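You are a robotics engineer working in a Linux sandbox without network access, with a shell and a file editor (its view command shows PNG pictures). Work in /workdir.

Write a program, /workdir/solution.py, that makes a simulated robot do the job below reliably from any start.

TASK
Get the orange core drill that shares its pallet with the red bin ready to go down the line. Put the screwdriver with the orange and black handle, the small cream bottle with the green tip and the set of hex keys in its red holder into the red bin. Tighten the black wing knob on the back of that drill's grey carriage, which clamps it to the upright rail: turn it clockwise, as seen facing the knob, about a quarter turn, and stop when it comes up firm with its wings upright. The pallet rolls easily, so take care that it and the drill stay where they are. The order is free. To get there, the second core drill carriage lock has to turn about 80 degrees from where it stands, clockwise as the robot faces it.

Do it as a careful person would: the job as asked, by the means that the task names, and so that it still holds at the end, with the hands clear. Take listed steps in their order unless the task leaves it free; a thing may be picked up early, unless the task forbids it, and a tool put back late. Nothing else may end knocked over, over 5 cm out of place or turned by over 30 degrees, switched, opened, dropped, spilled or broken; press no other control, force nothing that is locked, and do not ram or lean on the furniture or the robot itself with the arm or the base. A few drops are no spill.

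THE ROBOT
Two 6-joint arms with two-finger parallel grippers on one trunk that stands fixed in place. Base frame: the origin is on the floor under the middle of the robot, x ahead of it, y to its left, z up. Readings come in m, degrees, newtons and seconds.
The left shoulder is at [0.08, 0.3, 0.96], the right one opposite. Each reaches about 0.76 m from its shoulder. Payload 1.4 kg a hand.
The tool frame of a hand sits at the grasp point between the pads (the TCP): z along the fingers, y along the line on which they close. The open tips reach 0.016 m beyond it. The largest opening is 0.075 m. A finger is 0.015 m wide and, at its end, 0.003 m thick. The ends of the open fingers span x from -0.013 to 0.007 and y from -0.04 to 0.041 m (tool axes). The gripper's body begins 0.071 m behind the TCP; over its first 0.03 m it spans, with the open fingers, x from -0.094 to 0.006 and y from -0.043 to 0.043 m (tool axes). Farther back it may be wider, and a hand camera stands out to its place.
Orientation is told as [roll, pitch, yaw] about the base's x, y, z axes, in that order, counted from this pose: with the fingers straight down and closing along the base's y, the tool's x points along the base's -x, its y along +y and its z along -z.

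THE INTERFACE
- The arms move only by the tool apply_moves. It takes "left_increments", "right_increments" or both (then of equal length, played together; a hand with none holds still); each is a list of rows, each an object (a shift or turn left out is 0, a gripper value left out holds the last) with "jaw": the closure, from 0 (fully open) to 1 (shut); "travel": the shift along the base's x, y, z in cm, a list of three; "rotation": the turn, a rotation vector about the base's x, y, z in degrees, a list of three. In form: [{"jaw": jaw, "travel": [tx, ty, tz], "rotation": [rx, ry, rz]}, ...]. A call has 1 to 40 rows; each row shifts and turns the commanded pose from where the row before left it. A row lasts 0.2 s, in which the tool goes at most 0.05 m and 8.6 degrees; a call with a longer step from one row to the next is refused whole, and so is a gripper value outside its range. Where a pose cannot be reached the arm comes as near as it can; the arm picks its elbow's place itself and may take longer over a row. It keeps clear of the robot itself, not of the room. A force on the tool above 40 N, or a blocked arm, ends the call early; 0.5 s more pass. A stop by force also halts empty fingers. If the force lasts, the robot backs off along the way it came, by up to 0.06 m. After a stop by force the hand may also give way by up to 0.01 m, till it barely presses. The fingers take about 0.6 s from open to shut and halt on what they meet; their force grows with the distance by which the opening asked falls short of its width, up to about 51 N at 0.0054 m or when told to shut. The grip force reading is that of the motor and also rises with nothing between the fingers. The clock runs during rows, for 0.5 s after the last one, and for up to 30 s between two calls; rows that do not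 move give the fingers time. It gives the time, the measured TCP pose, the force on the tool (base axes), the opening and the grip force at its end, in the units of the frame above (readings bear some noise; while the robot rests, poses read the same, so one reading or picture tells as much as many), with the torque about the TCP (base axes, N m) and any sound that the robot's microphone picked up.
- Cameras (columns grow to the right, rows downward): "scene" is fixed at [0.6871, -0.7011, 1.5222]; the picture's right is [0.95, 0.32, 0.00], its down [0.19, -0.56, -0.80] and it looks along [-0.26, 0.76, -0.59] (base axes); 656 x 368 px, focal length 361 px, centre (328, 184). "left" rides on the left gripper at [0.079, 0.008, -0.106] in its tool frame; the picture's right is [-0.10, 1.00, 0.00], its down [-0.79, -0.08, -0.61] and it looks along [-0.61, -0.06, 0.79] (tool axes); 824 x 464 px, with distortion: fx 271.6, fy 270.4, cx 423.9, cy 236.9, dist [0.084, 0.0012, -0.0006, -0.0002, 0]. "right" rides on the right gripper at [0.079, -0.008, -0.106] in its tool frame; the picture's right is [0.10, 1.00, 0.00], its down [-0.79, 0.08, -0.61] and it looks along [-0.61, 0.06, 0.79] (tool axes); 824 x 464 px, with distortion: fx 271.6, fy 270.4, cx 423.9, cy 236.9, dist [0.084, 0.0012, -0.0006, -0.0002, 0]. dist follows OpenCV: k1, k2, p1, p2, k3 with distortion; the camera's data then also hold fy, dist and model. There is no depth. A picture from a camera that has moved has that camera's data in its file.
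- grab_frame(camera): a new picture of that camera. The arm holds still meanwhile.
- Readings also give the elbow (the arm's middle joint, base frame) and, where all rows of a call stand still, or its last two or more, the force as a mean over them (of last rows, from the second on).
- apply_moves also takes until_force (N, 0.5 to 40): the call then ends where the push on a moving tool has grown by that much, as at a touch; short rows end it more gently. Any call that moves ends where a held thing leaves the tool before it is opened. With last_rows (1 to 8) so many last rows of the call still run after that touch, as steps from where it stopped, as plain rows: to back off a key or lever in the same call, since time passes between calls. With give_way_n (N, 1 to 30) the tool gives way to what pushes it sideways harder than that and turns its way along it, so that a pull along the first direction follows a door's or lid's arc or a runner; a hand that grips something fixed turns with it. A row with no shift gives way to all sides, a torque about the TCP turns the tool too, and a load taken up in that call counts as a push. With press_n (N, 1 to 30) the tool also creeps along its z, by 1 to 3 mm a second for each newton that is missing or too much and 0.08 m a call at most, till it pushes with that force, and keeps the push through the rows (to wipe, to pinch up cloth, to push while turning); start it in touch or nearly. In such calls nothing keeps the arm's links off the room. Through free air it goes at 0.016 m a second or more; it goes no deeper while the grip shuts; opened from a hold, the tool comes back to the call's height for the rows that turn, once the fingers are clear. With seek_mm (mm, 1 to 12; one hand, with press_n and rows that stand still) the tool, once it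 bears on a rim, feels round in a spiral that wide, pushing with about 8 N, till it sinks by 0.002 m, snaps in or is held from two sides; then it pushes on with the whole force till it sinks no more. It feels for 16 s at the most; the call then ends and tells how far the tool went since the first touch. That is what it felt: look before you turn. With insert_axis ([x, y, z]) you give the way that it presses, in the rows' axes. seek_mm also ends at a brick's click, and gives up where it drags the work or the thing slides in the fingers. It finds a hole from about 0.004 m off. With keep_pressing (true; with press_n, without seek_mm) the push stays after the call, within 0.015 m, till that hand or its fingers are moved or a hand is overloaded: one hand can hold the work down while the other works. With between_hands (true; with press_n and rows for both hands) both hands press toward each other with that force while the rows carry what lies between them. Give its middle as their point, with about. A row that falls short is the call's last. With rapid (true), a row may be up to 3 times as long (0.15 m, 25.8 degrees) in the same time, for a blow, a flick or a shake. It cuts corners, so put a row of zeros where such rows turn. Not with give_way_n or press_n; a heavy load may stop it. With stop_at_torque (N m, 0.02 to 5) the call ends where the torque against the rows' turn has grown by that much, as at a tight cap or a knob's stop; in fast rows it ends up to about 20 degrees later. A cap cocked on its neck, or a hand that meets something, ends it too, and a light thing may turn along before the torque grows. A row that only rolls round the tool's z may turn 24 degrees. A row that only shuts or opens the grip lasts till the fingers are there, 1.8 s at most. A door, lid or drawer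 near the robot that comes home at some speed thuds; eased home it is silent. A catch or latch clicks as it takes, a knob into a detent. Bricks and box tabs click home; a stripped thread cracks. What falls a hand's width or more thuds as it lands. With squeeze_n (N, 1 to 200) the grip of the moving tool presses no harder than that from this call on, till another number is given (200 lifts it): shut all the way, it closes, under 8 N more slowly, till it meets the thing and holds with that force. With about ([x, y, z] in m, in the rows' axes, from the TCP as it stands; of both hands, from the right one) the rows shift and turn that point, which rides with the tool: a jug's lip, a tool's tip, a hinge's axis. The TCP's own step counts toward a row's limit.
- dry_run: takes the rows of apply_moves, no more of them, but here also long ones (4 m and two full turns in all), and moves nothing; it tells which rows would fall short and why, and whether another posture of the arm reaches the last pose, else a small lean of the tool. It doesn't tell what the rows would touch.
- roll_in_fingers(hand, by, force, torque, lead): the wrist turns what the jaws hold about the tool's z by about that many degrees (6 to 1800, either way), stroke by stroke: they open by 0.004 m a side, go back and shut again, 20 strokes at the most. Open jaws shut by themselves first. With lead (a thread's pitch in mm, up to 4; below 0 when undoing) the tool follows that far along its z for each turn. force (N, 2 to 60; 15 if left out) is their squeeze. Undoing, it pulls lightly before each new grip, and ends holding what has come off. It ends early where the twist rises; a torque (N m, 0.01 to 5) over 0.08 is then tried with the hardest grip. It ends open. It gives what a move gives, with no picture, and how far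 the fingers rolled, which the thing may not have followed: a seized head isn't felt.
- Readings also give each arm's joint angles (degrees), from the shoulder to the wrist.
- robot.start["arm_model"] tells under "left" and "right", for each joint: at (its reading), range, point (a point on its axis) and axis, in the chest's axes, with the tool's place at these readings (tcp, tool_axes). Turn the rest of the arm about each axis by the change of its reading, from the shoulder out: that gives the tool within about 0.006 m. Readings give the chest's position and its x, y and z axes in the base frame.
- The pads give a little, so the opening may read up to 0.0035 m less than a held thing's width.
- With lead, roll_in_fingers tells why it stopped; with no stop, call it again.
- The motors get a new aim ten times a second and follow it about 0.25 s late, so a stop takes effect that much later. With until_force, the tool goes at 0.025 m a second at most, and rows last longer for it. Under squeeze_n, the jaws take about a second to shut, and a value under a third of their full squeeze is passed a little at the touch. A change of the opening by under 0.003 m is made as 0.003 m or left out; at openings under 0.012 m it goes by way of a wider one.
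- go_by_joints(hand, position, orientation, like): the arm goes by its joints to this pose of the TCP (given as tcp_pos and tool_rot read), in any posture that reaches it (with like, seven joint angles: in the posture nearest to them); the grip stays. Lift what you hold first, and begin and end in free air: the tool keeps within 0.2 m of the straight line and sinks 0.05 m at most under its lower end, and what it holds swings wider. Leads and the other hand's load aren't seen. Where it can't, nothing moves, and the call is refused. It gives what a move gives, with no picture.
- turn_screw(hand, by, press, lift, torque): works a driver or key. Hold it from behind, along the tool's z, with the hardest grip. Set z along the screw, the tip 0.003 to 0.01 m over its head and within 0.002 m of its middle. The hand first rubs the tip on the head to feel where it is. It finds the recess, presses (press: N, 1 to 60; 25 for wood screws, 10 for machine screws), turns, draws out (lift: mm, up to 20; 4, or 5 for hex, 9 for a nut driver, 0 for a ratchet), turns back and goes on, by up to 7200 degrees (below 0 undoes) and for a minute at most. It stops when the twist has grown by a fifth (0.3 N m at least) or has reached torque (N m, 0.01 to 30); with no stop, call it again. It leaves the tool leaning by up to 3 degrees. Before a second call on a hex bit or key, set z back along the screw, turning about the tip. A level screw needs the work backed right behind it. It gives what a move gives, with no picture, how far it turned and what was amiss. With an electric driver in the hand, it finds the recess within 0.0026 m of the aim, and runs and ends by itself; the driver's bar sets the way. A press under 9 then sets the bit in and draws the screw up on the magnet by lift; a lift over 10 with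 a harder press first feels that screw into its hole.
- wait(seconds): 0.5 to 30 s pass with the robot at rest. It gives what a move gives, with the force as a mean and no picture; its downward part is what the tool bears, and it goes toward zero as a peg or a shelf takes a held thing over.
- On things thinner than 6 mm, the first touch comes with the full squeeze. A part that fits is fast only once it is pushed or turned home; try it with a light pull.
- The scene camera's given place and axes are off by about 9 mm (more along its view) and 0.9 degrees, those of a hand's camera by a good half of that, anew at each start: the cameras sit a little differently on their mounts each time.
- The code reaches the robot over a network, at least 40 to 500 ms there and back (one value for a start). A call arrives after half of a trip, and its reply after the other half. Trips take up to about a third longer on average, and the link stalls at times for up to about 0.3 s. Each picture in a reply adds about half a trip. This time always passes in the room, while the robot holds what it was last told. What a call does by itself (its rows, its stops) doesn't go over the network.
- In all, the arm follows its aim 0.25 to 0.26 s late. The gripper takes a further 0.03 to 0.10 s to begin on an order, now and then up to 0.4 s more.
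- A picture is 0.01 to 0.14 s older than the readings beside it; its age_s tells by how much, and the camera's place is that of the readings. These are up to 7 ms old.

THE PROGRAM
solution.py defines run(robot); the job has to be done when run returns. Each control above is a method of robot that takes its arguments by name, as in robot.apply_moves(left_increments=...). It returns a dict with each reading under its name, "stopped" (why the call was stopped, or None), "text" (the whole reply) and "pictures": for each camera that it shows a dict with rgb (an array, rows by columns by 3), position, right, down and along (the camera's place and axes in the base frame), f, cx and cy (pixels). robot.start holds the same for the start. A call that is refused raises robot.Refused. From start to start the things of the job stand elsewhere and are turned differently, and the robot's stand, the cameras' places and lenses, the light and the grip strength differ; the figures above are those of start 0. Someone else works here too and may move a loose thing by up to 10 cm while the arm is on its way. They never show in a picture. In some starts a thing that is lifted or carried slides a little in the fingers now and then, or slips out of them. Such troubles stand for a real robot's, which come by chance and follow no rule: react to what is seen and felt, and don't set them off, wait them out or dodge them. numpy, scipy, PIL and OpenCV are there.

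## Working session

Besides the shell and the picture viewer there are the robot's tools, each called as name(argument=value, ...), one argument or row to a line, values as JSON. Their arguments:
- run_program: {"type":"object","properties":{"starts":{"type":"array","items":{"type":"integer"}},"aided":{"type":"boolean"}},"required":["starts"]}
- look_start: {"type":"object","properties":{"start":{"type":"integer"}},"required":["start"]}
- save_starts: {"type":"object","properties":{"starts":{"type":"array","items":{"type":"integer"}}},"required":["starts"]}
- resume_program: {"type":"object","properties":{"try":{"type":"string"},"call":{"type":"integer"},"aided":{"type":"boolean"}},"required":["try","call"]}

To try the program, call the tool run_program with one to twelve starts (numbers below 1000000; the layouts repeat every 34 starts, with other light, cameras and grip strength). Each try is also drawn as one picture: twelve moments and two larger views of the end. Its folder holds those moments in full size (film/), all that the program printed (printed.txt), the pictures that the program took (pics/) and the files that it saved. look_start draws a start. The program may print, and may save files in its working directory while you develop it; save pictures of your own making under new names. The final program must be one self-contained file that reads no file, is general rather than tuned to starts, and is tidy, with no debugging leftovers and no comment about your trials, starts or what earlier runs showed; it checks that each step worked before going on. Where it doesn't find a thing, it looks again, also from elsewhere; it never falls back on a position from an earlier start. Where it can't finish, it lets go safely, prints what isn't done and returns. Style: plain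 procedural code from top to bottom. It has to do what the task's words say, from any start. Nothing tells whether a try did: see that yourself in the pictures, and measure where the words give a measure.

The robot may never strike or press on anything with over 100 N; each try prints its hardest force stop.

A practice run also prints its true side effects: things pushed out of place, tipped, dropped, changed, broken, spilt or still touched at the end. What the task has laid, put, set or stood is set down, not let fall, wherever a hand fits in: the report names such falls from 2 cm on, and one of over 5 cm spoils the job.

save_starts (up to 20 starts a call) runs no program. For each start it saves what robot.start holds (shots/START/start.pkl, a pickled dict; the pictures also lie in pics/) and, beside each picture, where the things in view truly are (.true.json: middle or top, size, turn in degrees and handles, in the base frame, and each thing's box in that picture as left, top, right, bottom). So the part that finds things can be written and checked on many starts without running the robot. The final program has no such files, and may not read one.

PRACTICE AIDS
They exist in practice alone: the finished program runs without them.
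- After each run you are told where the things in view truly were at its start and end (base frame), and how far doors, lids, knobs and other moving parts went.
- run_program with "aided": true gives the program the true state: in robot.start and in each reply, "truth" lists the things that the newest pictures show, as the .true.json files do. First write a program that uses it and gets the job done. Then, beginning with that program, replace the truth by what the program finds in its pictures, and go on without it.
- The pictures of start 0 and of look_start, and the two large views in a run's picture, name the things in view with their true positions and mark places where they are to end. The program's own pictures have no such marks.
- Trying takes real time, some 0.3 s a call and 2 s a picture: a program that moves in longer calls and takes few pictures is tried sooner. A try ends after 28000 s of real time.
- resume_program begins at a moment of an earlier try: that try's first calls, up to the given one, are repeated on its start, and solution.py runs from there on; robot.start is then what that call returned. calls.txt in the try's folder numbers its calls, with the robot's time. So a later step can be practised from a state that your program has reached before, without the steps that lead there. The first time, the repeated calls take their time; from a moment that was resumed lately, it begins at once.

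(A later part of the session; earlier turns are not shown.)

```bash
cd /workdir; cat src/20_things.py src/30_pictures.py
```

```text
# ---------------------------------------------------------------- the things

MAT_Z = 0.72
BIN_SIZE = np.array([0.2, 0.14, 0.07])
BIN_WALL = 0.003
BIN_ROOM = BIN_SIZE[:2] / 2 - BIN_WALL
KNOB_HEIGHT = 0.374
TO_PUT_AWAY = ("screwdriver", "hex keys", "bottle")

# What a pixel can look like, and how much better than the bare mat each paint (a row) explains that.
DARK, GREY, PALE, RED, ORANGE, YELLOW, GREEN, TEAL, BLUE, UNSEEN = range(10)
PLAIN, HALL, PLASTIC, KEYS, HANDLE, RUBBER, STEEL, CREAM, NOZZLE, CASTING, BLACK = range(11)
AGREEMENT = np.float32([
    [0.0, 0.0, 0.0, 0.0, 0.0, 0.0, 0.0, 0.0, 0.0, 0],
    [0.0, 0.7, 0.9, 0.2, 0.7, 0.7, 0.2, 0.5, 0.7, 0],
    [-1.0, -0.8, -0.1, 1.0, 0.0, -0.1, -0.3, -0.7, -0.3, 0],
    [-0.6, 0.0, 0.7, -0.3, 0.7, 1.0, 0.8, 0.3, 1.0, 0],
    [-0.8, -0.5, 0.5, -0.2, 1.0, 0.7, -0.2, -0.7, -0.3, 0],
    [0.0, 0.1, 0.0, -0.2, -0.3, -0.3, -0.1, -0.3, -0.3, 0],
    [-0.2, 0.7, 1.0, 0.0, 0.2, 0.0, -0.2, -0.2, 0.0, 0],
    [-1.0, 0.4, 1.0, -0.5, 0.6, 0.6, -0.3, -0.7, -0.3, 0],
    [-0.8, -0.8, -0.5, -0.8, -0.8, -0.5, 1.0, 0.3, -0.8, 0],
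    [-0.5, 0.8, 1.0, 0.0, 0.0, 0.0, -0.1, -0.7, 0.3, 0],
    [1.0, -1.0, -1.0, -1.0, -1.0, -1.0, -1.0, -1.0, -1.0, 0]])


def block(paint, middle, size, is_round=False):
    """A part of a thing, given in mm: a box, or the cylinder along x that fits into it."""
    return SimpleNamespace(paint=paint, middle=np.float32(middle) / 1000, half=np.float32(size) / 2000,
                           is_round=is_round)


def rod(paint, start, end, radius):
    return block(paint, ((start + end) / 2, 0, 0), (end - start, 2 * radius, 2 * radius), True)


# Each thing's long axis is its x. The drill's origin is on the mat under the knob.
# cue: the paint and the colours to seek it by; rests: the ways it can lie; span: where along x to
# grip it; squeeze and weight: in newtons.
LYING, STANDING, ON_ITS_SIDE = np.eye(3), about(Y, -np.pi / 2), about(X, np.pi / 2)
THINGS = {
    "bin": SimpleNamespace(
        parts=[block(PLASTIC, (0, 0, -33.5), (200, 140, 3))]
        + [block(PLASTIC, (98.5 * side, 0, 0), (3, 140, 70)) for side in (-1, 1)]
        + [block(PLASTIC, (0, 68.5 * side, 0), (200, 3, 70)) for side in (-1, 1)],
        cue=(PLASTIC, [RED]), rests=[LYING]),
    "drill": SimpleNamespace(
        parts=[block(CASTING, (118, 0, 20), (192, 158, 36)), block(CASTING, (58, 0, 64), (62, 62, 52)),
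               block(PLAIN, (58, 0, 450), (46, 50, 720)), block(PLAIN, (92, 12, 374), (140, 110, 190)),
               block(PLAIN, (230, 0, 400), (220, 160, 480))]
        + [block(PLAIN, (x, y, 57), (22, 22, 38)) for x in (34, 202) for y in (-66, 66)],
        cue=(CASTING, [GREY, PALE]), rests=[LYING]),
    "knob": SimpleNamespace(
        parts=[block(BLACK, (0, 0, 0), (16, 36, 6)), rod(BLACK, 8, 20, 3)], cue=(BLACK, [DARK])),
    "bottle": SimpleNamespace(
        parts=[rod(CREAM, -62.5, 17, 19), rod(CREAM, 17, 22, 15.5), rod(CREAM, 22, 28, 11),
               rod(NOZZLE, 28, 39, 7), rod(NOZZLE, 39, 51, 5.5), rod(NOZZLE, 51, 62.5, 4)],
        cue=(NOZZLE, [GREEN]), rests=[STANDING, LYING], span=(-0.025, 0.006), squeeze=25, weight=1.0),
    "hex keys": SimpleNamespace(
        parts=[block(PLASTIC, (0, 16 * side, 0), (105, 4, 28)) for side in (-1, 1)]
        + [block(KEYS, (-10, 0, 0), (74, 28, 22)), block(PLAIN, (38, 0, 0), (14, 28, 8))],
        cue=(KEYS, [ORANGE, YELLOW, BLUE, PALE]), rests=[LYING, ON_ITS_SIDE], span=(-0.04, 0.04), squeeze=40,
        weight=2.5),
    "screwdriver": SimpleNamespace(
        parts=[rod(HANDLE, -102, -96, 10.5), rod(HANDLE, -96, -81, 15.3), rod(RUBBER, -81, -45, 15.8),
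               rod(RUBBER, -45, -25, 14), rod(HANDLE, -25, 1, 13), rod(STEEL, 1, 89, 3), rod(RUBBER, 89, 102, 2.5)],
        cue=(HANDLE, [ORANGE]), rests=[LYING], span=(-0.078, -0.035), squeeze=40, weight=1.0),
}


def surface(name, step):
    """Points about a step apart on a thing's parts, and the paint of each."""
    points, paints = [], []
    for part in THINGS[name].parts:
        x, y, z = (np.linspace(-half, half, int(2 * half / step) + 2) for half in part.half)
        if part.is_round:
            angles = np.linspace(0, 2 * np.pi, 4 * len(y) - 4, endpoint=False)
            rim = part.half[1] * np.c_[np.cos(angles), np.sin(angles)]
        else:
            rim = [(a, b) for a in y for b in z if a in y[[0, -1]] or b in z[[0, -1]]]
        points += [part.middle + (along, *across) for along in x for across in rim]
        paints += [part.paint] * (len(x) * len(rim))
    return np.array(points), np.array(paints)


OUTLINE = {name: surface(name, 0.014 if name in TO_PUT_AWAY else 0.03)[0] for name in THINGS}


def extent(name, axes):
    """The lowest and highest coordinates of a thing about its origin, turned so."""
    lows, highs = [], []
    for part in THINGS[name].parts:
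        reach = np.abs(axes) * part.half
        reach = reach[..., 0] + norm(reach[..., 1:], 2 if part.is_round else 1, axis=-1)
        lows.append(axes @ part.middle - reach)
        highs.append(axes @ part.middle + reach)
    return np.min(lows, 0), np.max(highs, 0)


def solids(name, pose):
    return [(pose @ frame(part.middle), part.half, part.is_round) for part in THINGS[name].parts]


def distance(points, boxes):
    """How far each point is from the nearest solid."""
    flat = np.float32(points.reshape(-1, 3).T)
    nearest = np.ones(flat.shape[1], np.float32)
    for pose, half, is_round in boxes:
        back, half = np.float32(inv(pose)), np.float32(half)
        inside = np.abs(back[:3, :3] @ flat + back[:3, 3:])
        if is_round:
            inside = np.array([inside[0], np.sqrt(inside[1]**2 + inside[2]**2)])
        nearest = np.minimum(nearest, (np.maximum(inside - half[:len(inside), None], 0)**2).sum(0))
    return np.sqrt(nearest).reshape(points.shape[:-1])


def cast(parts, pose, eye, ways, margin=0.0):
    """How far along each ray (a column of ways) the parts are first met, and the paint there."""
    back = np.float32(inv(pose))
    origin = back[..., :3, :3] @ np.float32(eye)[:, None] + back[..., :3, 3:]
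    ways = back[..., :3, :3] @ ways + np.float32(1e-9)
    per_metre, across = 1 / ways, (ways[..., 1:, :]**2).sum(-2)
    depth, paint = np.full(across.shape, np.inf, np.float32), np.zeros(across.shape, np.uint8)
    for part in parts:
        start, half, flat = origin - part.middle[:, None], part.half + margin, 1 if part.is_round else 3
        middle = -start[..., :flat, :] * per_metre[..., :flat, :]
        through = half[:flat, None] * np.abs(per_metre[..., :flat, :])
        enter, leave = (middle - through).max(-2), (middle + through).min(-2)
        if part.is_round:
            middle = -(start[..., 1:, :] * ways[..., 1:, :]).sum(-2) / across
            through = np.sqrt(np.maximum(middle**2 - ((start[..., 1:, :]**2).sum(-2) - half[1]**2) / across, 0))
            enter, leave = np.maximum(enter, middle - through), np.minimum(leave, middle + through)
        first = (enter < leave) & (leave > 0) & (enter < depth)
        depth[first], paint[first] = enter[first], part.paint
    return depth, paint


def over_bin(job, pose):
    """Whether a pose's origin is within the bin's walls, at any height."""
    return bool(np.all(np.abs((inv(job.pose["bin"]) @ pose)[:2, 3]) < BIN_ROOM))


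def in_bin(job, name):
    """Whether a thing is known to be down in the bin with no part of it over a wall."""
    if job.lost & {name, "bin"} or name == job.held:
        return False
    points = placed(inv(job.pose["bin"]) @ job.pose[name], OUTLINE[name])
    return bool(np.all(np.abs(points[:, :2]) < BIN_SIZE[:2] / 2 + 0.004) and points[:, 2].min() < 0.01)
# ---------------------------------------------------------------- pictures and calibration

STRIDE = 2
CELL = 0.002
MAT_GRID = np.stack(np.meshgrid(np.arange(0.3, 1.0, CELL), np.arange(-0.44, 0.4, CELL), MAT_Z,
                                indexing="ij"), -1)[:, :, 0]
PALM_CORNERS = np.array([[x, y, z] for x in (-0.09, 0.006) for y in (-0.045, 0.045) for z in (-0.06, -0.13)])
HUES = ((RED, -20, 11, 0.33, 0.14), (ORANGE, 11, 44, 0.27, 0.25), (YELLOW, 44, 72, 0.3, 0.45),
        (GREEN, 95, 149, 0.42, 0.16), (TEAL, 149, 185, 0.42, 0.2), (BLUE, 195, 240, 0.3, 0.5))


def blur(image, sigma):
    return cv2.GaussianBlur(image, (0, 0), sigma)


def grown(mask, by):
    return cv2.dilate(mask.astype(np.uint8), np.ones((2 * by + 1,) * 2, np.uint8)) > 0


def pixels(view, points):
    """The columns and rows at which points of the camera's frame show."""
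    fx, fy, cx, cy, k1, k2, p1, p2 = view.lens
    depth = np.maximum(points[..., 2], 0.001)
    x, y = points[..., 0] / depth, points[..., 1] / depth
    r2 = np.minimum(x * x + y * y, 9)
    stretch = 1 + (k1 + k2 * r2) * r2 + 2 * p1 * y + 2 * p2 * x
    return fx * (x * stretch + p2 * r2) + cx, fy * (y * stretch + p1 * r2) + cy


@cache
def ray_grid(lens, shape):
    """The directions in the camera's frame of every STRIDE-th pixel, as columns."""
    fx, fy, cx, cy, *distortion = lens
    grid = np.float32(np.mgrid[:shape[0]:STRIDE, :shape[1]:STRIDE][::-1].reshape(2, -1).T)
    flat = cv2.undistortPoints(grid[:, None], np.array([[fx, 0, cx], [0, fy, cy], [0, 0, 1]]), np.array(distortion))
    return np.float32([*flat[:, 0].T, np.ones(len(flat))])


def silhouette(view, pose, points):
    """The pixels covered by a convex body, given by its points and their frame in the camera's."""
    points = placed(pose, points)
    points = points[points[:, 2] > 0.3 * norm(points, axis=1)]
    mask = np.zeros(view.shape, np.uint8)
    if len(points):
        cv2.fillConvexPoly(mask, cv2.convexHull(np.int32(pixels(view, points)).T.copy()), 1)
    return mask > 0


def classify(rgb, mat_value):
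    """Each pixel's colour; greys count by how much brighter they are than the mat."""
    hue, saturation, value = cv2.split(cv2.cvtColor(blur(rgb, 0.6), cv2.COLOR_RGB2HSV))
    colours = np.digitize(value, 1.4 * mat_value + np.array([0.06, 0.22])).astype(np.uint8)
    for colour, first, last, least_saturation, least_value in HUES:
        colours[((hue - first) % 360 < last - first) & (saturation > least_saturation)
                & (value > least_value)] = colour
    return colours


def read_camera(picture):
    axes = Rotation.from_matrix(np.transpose([picture["right"], picture["down"], picture["along"]]))
    return frame(picture["position"], axes.as_matrix())


def add_view(job, hand, picture):
    """Keeps a picture: its colours, with the fingers masked, and the pixels that may be bare mat."""
    rgb, mount = np.float32(picture["rgb"]) / 255, job.mount[hand]
    view = SimpleNamespace(
        hand=hand, joints=joints_for(hand, NO_FLAWS, read_camera(picture) @ inv(mount)), play=np.zeros(6),
        lens=tuple(float(value) for value in (*map(picture.get, ("f", "fy", "cx", "cy")), *picture["dist"][:4])),
        shape=rgb.shape[:2], links=[])
    view.camera = camera_pose(job, view, np.r_[job.fit[hand], view.play])
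    tool = inv(nudged(mount, job.flaws[hand][6:12]))
    parts = [*np.split(finger_points(job.opening[hand]), 2), PALM_CORNERS]
    fingers = grown(np.any([silhouette(view, tool, part) for part in parts], 0), 6 if job.calibrated else 14)
    smooth = blur(rgb, 1)
    view.shade = np.log(smooth.mean(2) + 0.04)
    edges = np.hypot(cv2.Sobel(view.shade, -1, 1, 0), cv2.Sobel(view.shade, -1, 0, 1)) / 8
    colourful = np.ptp(smooth, axis=2) > 0.3 * (smooth.max(2) + 0.08)
    view.bare = ~grown(colourful | (edges > 0.09) | (smooth.mean(2) > 0.67) | fingers, 3)
    mat = view.bare & silhouette(view, inv(view.camera), MAT_GRID[50:250:5, ::5].reshape(-1, 3))
    colours = classify(rgb, np.median(smooth[mat].max(1)) if mat.sum() > 3000 else 0.2)
    view.colours = np.where(fingers, UNSEEN, colours)[::STRIDE, ::STRIDE].ravel()
    view.ways = ray_grid(view.lens, view.shape)
    job.views.append(view)
    return view


def camera_pose(job, view, fit):
    """Where a view's camera was, given its arm's flaws and its own play in units of their sizes."""
    flaws = fit[..., :18] * FLAW_SIZE
    tool = tool_pose(view.hand, flaws, view.joints + fit[..., 18:] * PLAY_SIZE)
    return tool @ nudged(job.mount[view.hand], flaws[..., 6:12])


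def mat_texture(view):
    """The mat's mottling as seen from straight above."""
    columns, rows = np.float32(pixels(view, placed(inv(view.camera), MAT_GRID)))
    steep = unit(MAT_GRID - view.camera[:3, 3])[..., 2] < -0.3
    valid = np.float32((cv2.remap(np.float32(view.bare), columns, rows, cv2.INTER_LINEAR) > 0.99) & steep)
    shade = cv2.remap(view.shade, columns, rows, cv2.INTER_LINEAR) * valid
    fine, coarse = (blur(shade, sigma) / (blur(valid, sigma) + 1e-6) for sigma in (1, 4))
    mottle = (fine - coarse) * valid
    mottle /= np.sqrt(blur(mottle**2, 6) / (blur(valid, 6) + 1e-6) + 0.004**2)
    return SimpleNamespace(mottle=np.clip(mottle, -2.5, 2.5), valid=valid, camera=view.camera)


def match_textures(one, other, reach, half=12):
    """The same spots of the mat in each of two cameras' frames, or None where too few agree."""
    side = 2 * half + 1
    shared = cv2.blur(one.valid * other.valid, (side, side))
    padded = np.pad(other.mottle, reach)
    pairs = []
    for i, j in np.argwhere(shared[half:-half:half, half:-half:half] > 0.6) * half:
        likeness = cv2.matchTemplate(padded[i:i + side + 2 * reach, j:j + side + 2 * reach],
                                     one.mottle[i:i + side, j:j + side], cv2.TM_CCORR)
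        peak = np.array(np.unravel_index(likeness.argmax(), likeness.shape))
        if likeness.max() > 0.45 * side**2 * shared[i + half, j + half] and 0 < min(peak) <= max(peak) < 2 * reach:
            before, after = (likeness[tuple(peak[:, None] + step * np.eye(2, dtype=int))] for step in (-1, 1))
            shift = peak - reach + (after - before) / (4 * likeness.max() - 2 * after - 2 * before + 1e-6)
            pairs.append(np.array([i, j]) + half + [0 * shift, shift])
    if len(pairs) < 10:
        return None
    pairs = np.stack(pairs, 1)
    agree = cv2.findHomography(pairs[0], pairs[1], cv2.RANSAC, 1.0)[1]
    if agree is None or agree.sum() < max(10, 0.3 * len(agree)):
        return None
    spots = MAT_GRID[0, 0] + np.pad(pairs[:, agree[:, 0] > 0] * CELL, ((0, 0), (0, 0), (0, 1)))
    return placed(inv(one.camera), spots[0]), placed(inv(other.camera), spots[1])


def link_view(job, index, reach, most):
    """Ties a view to the earlier ones that share most of the mat with it."""
    view = job.views[index]
    view.texture, view.links = mat_texture(view), []
    shared = [(other.texture.valid * view.texture.valid).sum() for other in job.views[:index]]
    for earlier in np.argsort(shared)[::-1][:most]:
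        spots = match_textures(view.texture, job.views[earlier].texture, reach)
        if spots is not None:
            view.links.append((earlier, *spots))


def on_mat(camera, directions):
    """Where a camera's rays meet the mat, and how that changes as the camera is nudged."""
    way = directions @ camera[:3, :3].T
    way = way * (MAT_Z - camera[2, 3]) / way[:, 2:]
    by_shift = np.eye(2, 3) - (way[:, :2] / way[:, 2:])[:, :, None] * Z
    return camera[:2, 3] + way[:, :2], np.concatenate([by_shift, np.cross(way[:, None], by_shift)], -1)


def calibrate(job, rounds):
    """Fits the arms' flaws and each view's play so that all views agree about the mat."""
    fit = np.concatenate([job.fit[hand] for hand in HANDS] + [view.play for view in job.views])
    slots = [np.r_[np.arange(18) + 18 * list(HANDS).index(view.hand), np.arange(6) + 36 + 6 * i]
             for i, view in enumerate(job.views)]
    for _ in range(rounds):
        cameras = np.array([camera_pose(job, view, fit[slot] + 0.01 * np.eye(25, 24, -1))
                            for view, slot in zip(job.views, slots)])
        slopes = difference(cameras[:, 1:], cameras[:, :1]) / 0.01
        curvature, gradient = np.eye(len(fit)), fit.copy()
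        for a, view in enumerate(job.views):
            for b, spots_a, spots_b in view.links:
                (at_a, by_a), (at_b, by_b) = on_mat(cameras[a, 0], spots_a), on_mat(cameras[b, 0], spots_b)
                error, slope = at_a - at_b, np.concatenate([by_a, -by_b], -1)
                # Errors count relative to the cameras' height, or the fit would shrink the scene.
                slope[:, :, [2, 8]] -= error[:, :, None] / (cameras[[a, b], 0, 2, 3] - MAT_Z).sum()
                size = norm(error, axis=1)
                weighted = slope * (0.15 / (max(0.001, np.median(size))**2 + size**2))[:, None, None]
                chain = np.zeros((12, len(fit)))
                chain[:6, slots[a]], chain[6:, slots[b]] = slopes[a].T, slopes[b].T
                curvature += chain.T @ np.tensordot(weighted, slope, ([0, 1], [0, 1])) @ chain
                gradient += np.tensordot(error, weighted) @ chain
        fit -= np.linalg.solve(curvature, gradient)
    for view, slot in zip(job.views, slots):
        job.fit[view.hand], view.play = fit[slot[:18]], fit[slot[18:]]
        job.flaws[view.hand] = job.fit[view.hand] * FLAW_SIZE + np.pad(view.play * PLAY_SIZE, (0, 12))
        view.camera = camera_pose(job, view, fit[slot])
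```

```bash
cd /workdir; cat src/35_finding.py src/40_planning.py
```

```text
# ---------------------------------------------------------------- finding things

STIFFNESS = 40.0


def glimpse(job, view, name):
    """A view's rays, each with its colour, and with the depth and agreement of what else it meets.

    For the knob, dark is whatever is thin and darker than its surroundings.
    """
    eye, ways = view.camera[:3, 3], np.float32(view.camera[:3, :3]) @ view.ways
    colours, depth = view.colours, np.full(len(view.colours), np.inf, np.float32)
    ahead = eye[0] + ways[0] * (eye[2] - MAT_Z) / np.maximum(-ways[2], 1e-6)
    paint = np.where((ways[2] < 0) & (ahead > 0.37) & (ahead < 1.05), PLAIN, HALL)
    if name == "knob":
        away = norm(job.pose["drill"][:3, 3] + KNOB_HEIGHT * Z - eye)
        window = np.ones((int(0.013 * view.lens[0] / max(away, 0.1)) * 2 + 1,) * 2)
        darker = cv2.morphologyEx(view.shade, cv2.MORPH_BLACKHAT, window)[::STRIDE, ::STRIDE].ravel() > 0.45
        colours = np.where(colours == UNSEEN, UNSEEN, np.where(darker, DARK, PALE))
    for other in sorted(job.pose.keys() - job.lost - {name, "knob"}) if name != "knob" else ():
        its_depth, its_paint = cast(THINGS[other].parts, job.pose[other], eye, ways)
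        paint, depth = np.where(its_depth < depth, its_paint, paint), np.minimum(depth, its_depth)
    return SimpleNamespace(view=view, eye=eye, ways=ways, colours=colours, depth=depth,
                           explained=np.maximum(AGREEMENT[paint, colours], 0) * (name != "knob"))


def narrowed(sight, name, pose, margin, count=1500):
    """Some of a sight's rays that pass near a thing, each standing for the same area on it, in mm^2."""
    parts = [part for part in THINGS[name].parts if part.paint != PLAIN]
    depth = cast(parts, pose, sight.eye, sight.ways, margin)[0] + margin
    near = np.flatnonzero((depth < sight.depth + margin) & (sight.colours != UNSEEN))
    areas = (1000 * STRIDE * np.maximum(depth[near], 0.04) / sight.view.lens[0])**2 / norm(sight.ways[:, near], axis=0)
    chosen = near[np.searchsorted(np.cumsum(areas), np.linspace(0, 0.9999, count) * areas.sum())[:len(near) and count]]
    return SimpleNamespace(eye=sight.eye, ways=sight.ways[:, chosen], colours=sight.colours[chosen],
                           depth=sight.depth[chosen], explained=sight.explained[chosen], unit=areas.sum() / count)


def shown_paint(sight, name, poses):
    depth, paint = cast(THINGS[name].parts, poses, sight.eye, sight.ways)
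    return np.where(depth < sight.depth + 0.004, paint, PLAIN)


def support(sights, name, poses):
    """The area that speaks for each pose of a thing, less that which speaks against it."""
    total = np.zeros(poses.shape[:-2])
    for sight in sights:
        paint = shown_paint(sight, name, poses)
        total += sight.unit * ((AGREEMENT[paint, sight.colours] - sight.explained) * (paint != PLAIN)).sum(-1)
    return total


def judge(sights, name, pose):
    """The area of a thing that should show, its mean agreement, and whether that is proof of it."""
    cue_paint, cue_colours = THINGS[name].cue
    area, agreement, asked, told = sum((sight.unit * np.array([
        np.isin(paint, (PLAIN, RUBBER), invert=True), AGREEMENT[paint, sight.colours], paint == cue_paint,
        (paint == cue_paint) & np.isin(sight.colours, cue_colours) & (sight.explained < 0.8)]).sum(1)
        for sight in sights for paint in [shown_paint(sight, name, pose)]), np.full(4, 1e-6))
    return SimpleNamespace(area=area, agreement=agreement / area,
                           proof=agreement > 0.3 * area and told > max(60, 0.2 * asked))


def refine(sights, name, pose, nudges, rounds=12, count=60):
    """The best supported pose near this one, by mixing the given likely nudges."""
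    mean, spread = np.zeros(len(nudges)), np.eye(len(nudges))
    for _ in range(rounds):
        steps = rng.multivariate_normal(mean, spread, count)
        scores = support(sights, name, nudged(pose, steps @ nudges)) - STIFFNESS * (steps**2).sum(1)
        best = steps[np.argsort(-scores)[:count // 5]]
        spread = 0.3 * spread + 0.7 * (best - mean).T @ (best - mean) / len(best)
        mean = best.mean(0)
    return nudged(pose, mean @ nudges)


def freedom(job, name, pose):
    """The ways in which a thing may be off its pose, as rows of likely nudges."""
    shifts, turns = 0.003 * np.array([X, Y]), 2 * DEG * np.array([Z])
    if name == job.held:
        axes = tool_now(job, job.holder)[:3, :3].T
        shifts, turns = 0.003 * axes, 2.5 * DEG * axes
    elif name == "knob":
        shifts, turns = 0.004 * np.eye(3), 8 * DEG * pose[:3, :1].T
    elif name == "drill":
        turns = turns / 10
    elif name != "bin" and over_bin(job, pose):
        shifts, turns = 0.003 * np.eye(3), 2.5 * DEG * np.eye(3)
    elif pose[2, 0] > 0.7:
        turns = turns[:0]
    return np.vstack([np.pad(shifts, ((0, 0), (0, 3))), np.pad(turns, ((0, 0), (3, 0)))])


def guesses(job, name, sights, count=4000):
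    """Poses at rest on the pallet that put a point of the thing's telling paint on a pixel of its colour."""
    if name == "knob":
        steps = rng.normal(size=(count, 6)) * [0.012, 0.008, 0.004, 10 * DEG, 0, 0]
        return job.pose["drill"] @ nudged(frame(KNOB_HEIGHT * Z), steps)
    thing, (points, paints) = THINGS[name], surface(name, 0.01)
    marks, poses = points[paints == thing.cue[0]], [np.zeros((0, 4, 4))]
    heights = MAT_Z - extent(name, np.array(thing.rests))[0][:, 2]
    # The right drill is the one on the bin's pallet, and it faces the robot.
    middle, half, swivel = (job.pose["bin"][1, 3], 0.33, 2 * DEG) if name == "drill" else (0, 0.45, np.pi)
    for sight in sights:
        cues = np.flatnonzero(np.isin(sight.colours, thing.cue[1]) & (sight.explained < 0.5) & (sight.ways[2] < 0))
        if len(cues):
            ways = sight.ways[:, rng.choice(cues, 8 * count // len(sights))].T
            rest = rng.integers(len(heights), size=len(ways))
            axes = about(Z, rng.uniform(-swivel, swivel, len(ways))) @ np.array(thing.rests)[rest]
            mark = np.einsum("nij,nj->ni", axes, rng.choice(marks, len(ways)))
            reach = (heights[rest] + mark[:, 2] - sight.eye[2]) / ways[:, 2]
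            places = sight.eye + ways * reach[:, None] - mark
            likely = (reach > 0.03) & (np.abs(places[:, :2] - [0.62, middle]) < [0.3, half]).all(1)
            poses.append(frame(places, axes)[likely][:count // len(sights)])
    return np.concatenate(poses)


def rough_support(sights, name, poses):
    """A quick stand-in for support, from a few points of the thing."""
    points, paints = surface(name, 0.004 if name != "drill" else 0.02)
    few = rng.choice(np.flatnonzero(paints != PLAIN), 100)
    total = np.zeros(len(poses))
    for sight in sights:
        seen = placed(np.float32(inv(sight.view.camera) @ poses), np.float32(0.95 * points[few]))
        (columns, rows), (height, width) = pixels(sight.view, seen), sight.view.shape
        inside = (columns > 0) & (columns < width - STRIDE) & (rows > 0) & (rows < height - STRIDE)
        ray = (np.int32(rows / STRIDE + 0.5) * (width // STRIDE) + np.int32(columns / STRIDE + 0.5)) * inside
        gains = AGREEMENT[paints[few], sight.colours[ray]] - sight.explained[ray]
        total += (gains * (inside & (seen[..., 2] < sight.depth[ray] + 0.01))).sum(1)
    return total


def search(job, name, views):
    """Seeks a thing all over the pallet in these views; whether it was found."""
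    sights = [glimpse(job, view, name) for view in views]
    poses, found = guesses(job, name, sights), []
    scores = rough_support(sights, name, poses)
    while np.any(scores > 0) and len(found) < 4:
        pose = poses[scores.argmax()]
        scores[(norm(poses[:, :3, 3] - pose[:3, 3], axis=1) < 0.03) & (poses[:, :3, 0] @ pose[:3, 0] > 0.8)] = 0
        for boldness in (4, 1.5):
            near = [narrowed(sight, name, pose, 0.006 * boldness, 3000 // len(sights)) for sight in sights]
            pose = refine(near, name, pose, boldness * freedom(job, name, pose), 10)
        found.append((judge(near, name, pose).proof * support(near, name, pose), pose))
    score, pose = max(found, key=lambda pair: pair[0], default=(0, None))
    if score > 0:
        job.pose[name] = pose
        job.lost.discard(name)
    return score > 0


def follow(job, name, view):
    """Brings a thing's pose up to date with a new view, in which it may have moved or be gone."""
    pose, sight = job.pose[name], glimpse(job, view, name)
    near = [narrowed(sight, name, pose, 0.025, 2500)]
    if judge(near, name, pose).area < 300:
        return
    steady = refine(near, name, pose, freedom(job, name, pose))
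    shifted = refine(near, name, steady, 4 * freedom(job, name, pose))
    verdict = judge(near, name, shifted)
    gain = support(near, name, shifted) - support(near, name, steady)
    job.pose[name] = shifted if gain > 120 + 0.04 * verdict.area else steady
    if name != job.held and verdict.agreement < 0.3 and not search(job, name, [view]) and verdict.agreement < -0.1:
        job.lost.add(name)


def displacement(name, new, old):
    """How far a thing's ends lie from where they were."""
    ends = np.outer([end[0] for end in extent(name, np.eye(3))], X)
    return norm(placed(new, ends) - placed(old, ends), axis=1).max()
# ---------------------------------------------------------------- choosing grips and places

HOVER = 0.09
RELEASE_GAP = 0.006
RELAY_COST = 2.0
TRUNK = (frame([0.02, 0, 0.87]), np.array([0.12, 0.42, 0.04]), 0)
WHERE_THINGS_MAY_BE = (frame([0.65, 0, MAT_Z]), np.array([0.3, 0.5, 0.125]), 0)
WHERE_DRILLS_MAY_BE = (frame([0.86, 0, 1.1]), np.array([0.3, 1.0, 0.5]), 0)


def other_hand(hand):
    return "left" if hand == "right" else "right"


def tool_now(job, hand):
    return tool_pose(hand, job.flaws[hand], job.joints[hand])


def obstacles(job, hand, without=(), into_bin=False):
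    """The solids that a hand has to keep clear of; the other arm counts as parked."""
    other = other_hand(hand)
    elbow, _, tool = arm_frames(other, job.flaws[other], mirrored(other, PARKED))
    boxes = [TRUNK, (tool @ frame([-0.01, 0, -0.125]), np.array([0.125, 0.055, 0.145]), 0),
             (elbow @ frame([-0.04, 0, 0.12]), np.array([0, 0, 0.14]), 0.06)]
    for name, pose in job.pose.items():
        if name == "bin" and into_bin:
            boxes += bin_walls(pose, 0.025)
        elif name not in (*without, *job.lost, job.held):
            boxes += solids(name, pose)
    return boxes + [WHERE_DRILLS_MAY_BE] * ("drill" in job.lost)


def tightness(margin, ample, least):
    """A cost that is 1 at an ample margin, grows as the margin shrinks, and is endless under the least."""
    return np.where(margin > least, (ample / np.maximum(margin, least))**2, np.inf)


def joint_cost(joints):
    margin = np.minimum(joints - LOWEST, HIGHEST - joints) * [1, 1, 0.4, 1, 1, 1]
    return tightness(margin.min(-1), 7 * DEG, 2.5 * DEG)


def arm_clearance(job, hand, joints, opening, boxes):
    """How near the arm comes to the solids or the mat; the fingers may come close to the mat."""
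    points = arm_points(hand, job.flaws[hand], joints, opening)
    over_mat = points[..., 2] - MAT_Z + np.where(ARM_RADII > 0, -0.004, 0.012)
    return (np.minimum(distance(points, boxes), over_mat) - ARM_RADII).min(-1)


def raised(tool, height):
    """The tool lifted as straight up as it can go with a thing staying between its fingers."""
    across = tool[..., :3, 1]
    return frame(tool[..., :3, 3] + unit(Z - across * across[..., 2:]) * height, tool[..., :3, :3])


def visit_cost(job, hand, tools, openings, boxes, cost, tries=1500):
    """The given costs plus that of coming down to each tool pose; only the most hopeful are tried."""
    low = joints_for(hand, job.flaws[hand], tools)
    high = joints_for(hand, job.flaws[hand], raised(tools, HOVER))
    cost = cost + np.maximum(joint_cost(low), joint_cost(high))
    tried = np.argsort(cost + rng.uniform(0, 3, len(cost)))[:tries]
    tried = tried[np.isfinite(cost[tried])]
    total = np.full(len(cost), np.inf)
    if len(tried):
        room = np.minimum(arm_clearance(job, hand, low[tried], openings[tried], boxes),
                          arm_clearance(job, hand, high[tried], openings[tried], boxes) - 0.006)
        total[tried] = cost[tried] + tightness(room, 0.007, 0.002)
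    return total


def seated(in_hand):
    """Where a thing lies in the tool's frame once the shutting fingers have squared and centred it."""
    axis = in_hand[..., :3, 0]
    along = -(in_hand[..., :3, 3] * axis).sum(-1, keepdims=True)
    pinched = (in_hand[..., :3, 3] + along * axis) * [1, 0, 1]
    square = unit(axis * [1, 0, 1])
    return frame(pinched - along * square, turn(np.cross(axis, square)) @ in_hand[..., :3, :3])


def sample_grips(name, pose, count):
    """Random ways to grip a thing: its pose in the tool's frame, its width, the opening and a cost."""
    thing, axis = THINGS[name], pose[:3, 0]
    along, tilt = rng.uniform(*thing.span, count), rng.uniform(-35, 75, count) * DEG
    if axis[2] > 0.7:
        axes, cost = hand_axes(rng.uniform(-np.pi, np.pi, count), tilt), 0
    else:
        awry = rng.random(count) < 0.4
        skew = rng.uniform(-30, 30, count) * DEG * awry
        lean = rng.uniform(-1, 1, count) * (6 if name == "hex keys" else 16) * DEG * awry
        heading = np.arctan2(axis[1], axis[0]) + np.pi * rng.integers(2, size=count) + skew
        axes = about(Z, heading) @ about(X, lean) @ about(Y, np.pi - tilt)
        cost = (skew / (12 * DEG))**2 + (lean / (12 * DEG))**2
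    level = swing(axis, Z) @ pose[:3, :3] if axis[2] > 0.7 else about(Z, -np.arctan2(axis[1], axis[0])) @ pose[:3, :3]
    low, high = extent(name, level)
    width = np.full(count, high[1] - low[1])
    opening = np.minimum(width + 2 * rng.choice([0.007, 0.011, 0.016], count), FULL_OPENING)
    tools = frame(pose[:3, 3] + np.outer(along, axis) + 0.003 * axes[..., 0], axes)
    floor = pose[2, 3] + extent(name, pose[:3, :3])[0][2]
    rise = np.maximum(floor + 0.003 - placed(tools, finger_points(opening))[..., 2].min(-1), 0)
    tools = raised(tools, rise[:, None])
    own = solids(name, pose)
    room = np.minimum(distance(placed(tools, finger_points(opening)), own).min(-1),
                      (distance(placed(tools, PALM[:, :3]), own) - PALM[:, 3]).min(-1))
    cost = (cost + tightness(room, 0.006, 0.003) + (rise / 0.009)**4 + (tilt / (80 * DEG))**2
            + ((along - np.mean(thing.span)) / 0.03)**2)
    return SimpleNamespace(grip=inv(tools) @ pose, width=width, opening=opening, cost=cost)


def set_down_axes(name, pose):
    """The ways to set a thing down that now lies so, each with a cost."""
    axis = pose[:3, 0]
    flat = swing(axis, axis * [1, 1, 0]) @ pose[:3, :3]
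    if name != "bottle":
        return [(flat, 0)]
    return [(swing(axis, Z) @ pose[:3, :3], 0)] + ([(flat, 6)] if axis[2] < 0.7 else [])


def sample_bin_spots(job, name, rests, count=1500):
    """Random poses for a thing down in the bin, clear of the walls and of what is in it, with costs."""
    spots, costs = [], []
    others = [box for other in set(TO_PUT_AWAY) - job.lost - {name} for box in solids(other, job.pose[other])]
    for rest, cost in rests:
        axes = about(Z, np.arange(0, 360, 2) * DEG) @ rest
        pick = rng.integers(len(axes), size=3 * count)
        low, high = (end[pick] for end in extent(name, axes))
        slack = BIN_ROOM - (high - low)[:, :2] / 2
        off = rng.uniform(-1, 1, slack.shape) * np.maximum(slack - 0.005, 0)
        standing = abs(rest[2, 0]) > 0.7
        drop = rng.choice([0, 0, 0.008, 0.016, 0.034], len(pick)) * (not standing)
        height = BIN_WALL + 0.0015 - BIN_SIZE[2] / 2 - low[:, 2] + drop
        poses = job.pose["bin"] @ frame(np.c_[off - (high + low)[:, :2] / 2, height], axes[pick])
        room = np.minimum((slack - np.abs(off)).min(-1), distance(placed(poses, OUTLINE[name]), others).min(-1))
        spots.append(poses)
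        costs.append(cost + tightness(room, 0.009, 0.002) + (drop / 0.008)**2)
    return fittest(np.concatenate(spots), np.concatenate(costs), count)


def sample_pallet_spots(job, name, rests, count=200, near=None):
    """Random poses for a thing on a free part of the pallet, with costs."""
    rest, cost = rests[0]
    corner, size = np.array([-0.235, -0.3]), np.array([0.3, 0.58])
    place = np.c_[corner + rng.random((8 * count, 2)) * size, np.zeros(8 * count)]
    height = 0.0015 - extent(name, rest)[0][2]
    poses = job.pose["drill"] @ frame(place + height * Z, about(Z, rng.uniform(-np.pi, np.pi, len(place))) @ rest)
    if near is not None:
        poses = nudged(near, rng.normal(size=(count, 6)) * [0.015, 0.015, 0, 0, 0, 0.1] * rng.random((count, 1)))
    points = placed(poses, OUTLINE[name])
    others = [box for other in job.pose.keys() - job.lost - {name} for box in solids(other, job.pose[other])]
    to_edge = (placed(inv(job.pose["drill"]), points)[..., :2] - corner + 0.025).min((1, 2))
    room = np.minimum(distance(points, others).min(-1), to_edge)
    return fittest(poses, cost + tightness(room, 0.02, 0.01), count)


def fittest(poses, costs, count):
    keep = np.argsort(costs + rng.uniform(0, 2, len(costs)))[:count]
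    keep = keep[np.isfinite(costs[keep])]
    return SimpleNamespace(pose=poses[keep], cost=costs[keep])


def pair_up(job, hand, name, grips, spots, into_bin, count=20000, tries=2000):
    """Random pairs of a grip and a spot, with the cost of both and of setting the thing down so."""
    usable = np.argsort(grips.cost)[:600]
    usable = usable[np.isfinite(grips.cost[usable])]
    if not len(usable) or not len(spots.cost):
        return np.zeros(1, int), np.zeros(1, int), np.full(1, np.inf)
    count = min(count, 4 * len(usable) * len(spots.cost))
    grip, spot = rng.choice(usable, count), rng.integers(len(spots.cost), size=count)
    tools = spots.pose[spot] @ inv(seated(grips.grip))[grip]
    cost = visit_cost(job, hand, tools, grips.width[grip] + 2 * RELEASE_GAP, obstacles(job, hand, [name], into_bin),
                      grips.cost[grip] + spots.cost[spot], tries)
    return grip, spot, cost


def possible_picks(job, hand, name, without=()):
    """Random grips on a thing where it lies, with the cost of taking it so included."""
    pose = job.pose[name]
    grips = sample_grips(name, pose, 3000)
    boxes = obstacles(job, hand, [name, *without], over_bin(job, pose))
    grips.cost = visit_cost(job, hand, pose @ inv(grips.grip), grips.opening, boxes, grips.cost)
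    return grips


def relay_spots(job, name, rests, bin_spots):
    """Spots on the pallet, each with the cost of getting the thing from there into the bin."""
    spots = sample_pallet_spots(job, name, rests)
    onward = 25 + 50 * norm(spots.pose[:, :2, 3] - job.pose["bin"][:2, 3], axis=1)
    for hand in HANDS:
        grips = sample_grips(name, frame(axes=rests[0][0]), 1000)
        grip, _, cost = pair_up(job, hand, name, grips, bin_spots, True)
        grips.cost = np.full(len(grips.cost), np.inf)
        np.minimum.at(grips.cost, grip, cost)
        grips.cost[np.argsort(grips.cost)[80:]] = np.inf
        grips.width = grips.opening - 2 * RELEASE_GAP
        _, spot, cost = pair_up(job, hand, name, grips, spots, False, tries=4000)
        np.minimum.at(onward, spot, cost)
    spots.cost = spots.cost + onward + RELAY_COST * (1 + 2 * job.relays[name])
    return spots


def best_pair(job, name, picks, spots, into_bin):
    """The cheapest hand, grip and spot."""
    best = SimpleNamespace(cost=np.inf)
    for hand, grips in picks.items():
        grip, spot, cost = pair_up(job, hand, name, grips, spots, into_bin)
        i = cost.argmin()
        if cost[i] < best.cost:
            best = SimpleNamespace(name=name, hand=hand, grip=grips.grip[grip[i]], width=grips.width[grip[i]],
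                                   opening=grips.opening[grip[i]], spot=spots.pose[spot[i]],
                                   into_bin=into_bin, cost=cost[i])
    return best


def plan_toward_bin(job, name, picks):
    """The best way to put a thing into the bin, or else to a spot from which that can be done."""
    rests = set_down_axes(name, job.pose[name])
    bin_spots = sample_bin_spots(job, name, rests)
    direct = best_pair(job, name, picks, bin_spots, True)
    if direct.cost < 6:
        return direct
    relay = best_pair(job, name, picks, relay_spots(job, name, rests, bin_spots), False)
    return min(direct, relay, key=lambda plan: plan.cost)


def plan_aside(job, name, picks, away_from):
    """The best way to move a thing well away from another, and toward the bin."""
    spots = sample_pallet_spots(job, name, set_down_axes(name, job.pose[name]), 600)
    apart = distance(spots.pose[:, :3, 3], solids(away_from, job.pose[away_from]))
    near_bin = distance(spots.pose[:, :3, 3], solids("bin", job.pose["bin"]))
    spots.cost = spots.cost + tightness(apart, 0.12, 0.06) + tightness(near_bin, 0.05, 0.02) + 5 * near_bin
    return best_pair(job, name, picks, spots, False)


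def plan_next(job, to_do):
    """The next thing to move, and how. The long screwdriver goes in first and the tall bottle last."""
    fallback = SimpleNamespace(cost=np.inf)
    for name in to_do:
        picks = {hand: possible_picks(job, hand, name) for hand in HANDS}
        ease = min(grips.cost.min() for grips in picks.values())
        for other in to_do if ease > 7 else ():
            if other == name or job.relays[other] > 2:
                continue
            if min(possible_picks(job, hand, name, [other]).cost.min() for hand in HANDS) < ease - 4:
                aside = plan_aside(job, other, {hand: possible_picks(job, hand, other) for hand in HANDS}, name)
                if aside.cost < min(ease + 3, 25):
                    return aside
        plan = plan_toward_bin(job, name, picks)
        if plan.cost < 60:
            return plan
        fallback = min(fallback, plan, key=lambda plan: plan.cost)
    return fallback if np.isfinite(fallback.cost) else None




def plan_set_down(job, plan):
    """The plan with its spot fitted anew to how the thing now lies in the fingers."""
    name, hand = plan.name, plan.hand
    rests = [(plan.spot[:3, :3], 0)]
    spots = (sample_bin_spots(job, name, rests, 4000) if plan.into_bin
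             else sample_pallet_spots(job, name, rests, 1500, plan.spot))
    tools = spots.pose @ inv(job.grip)
    change = difference(spots.pose, plan.spot)
    cost = spots.cost + (norm(change[:, :3], axis=1) / 0.03)**2 + (norm(change[:, 3:], axis=1) / (25 * DEG))**2
    cost = visit_cost(job, hand, tools, np.full(len(cost), plan.width + 2 * RELEASE_GAP),
                      obstacles(job, hand, [name], plan.into_bin), cost)
    if len(cost) and np.isfinite(cost.min()):
        plan.spot = spots.pose[cost.argmin()]
    return plan
```

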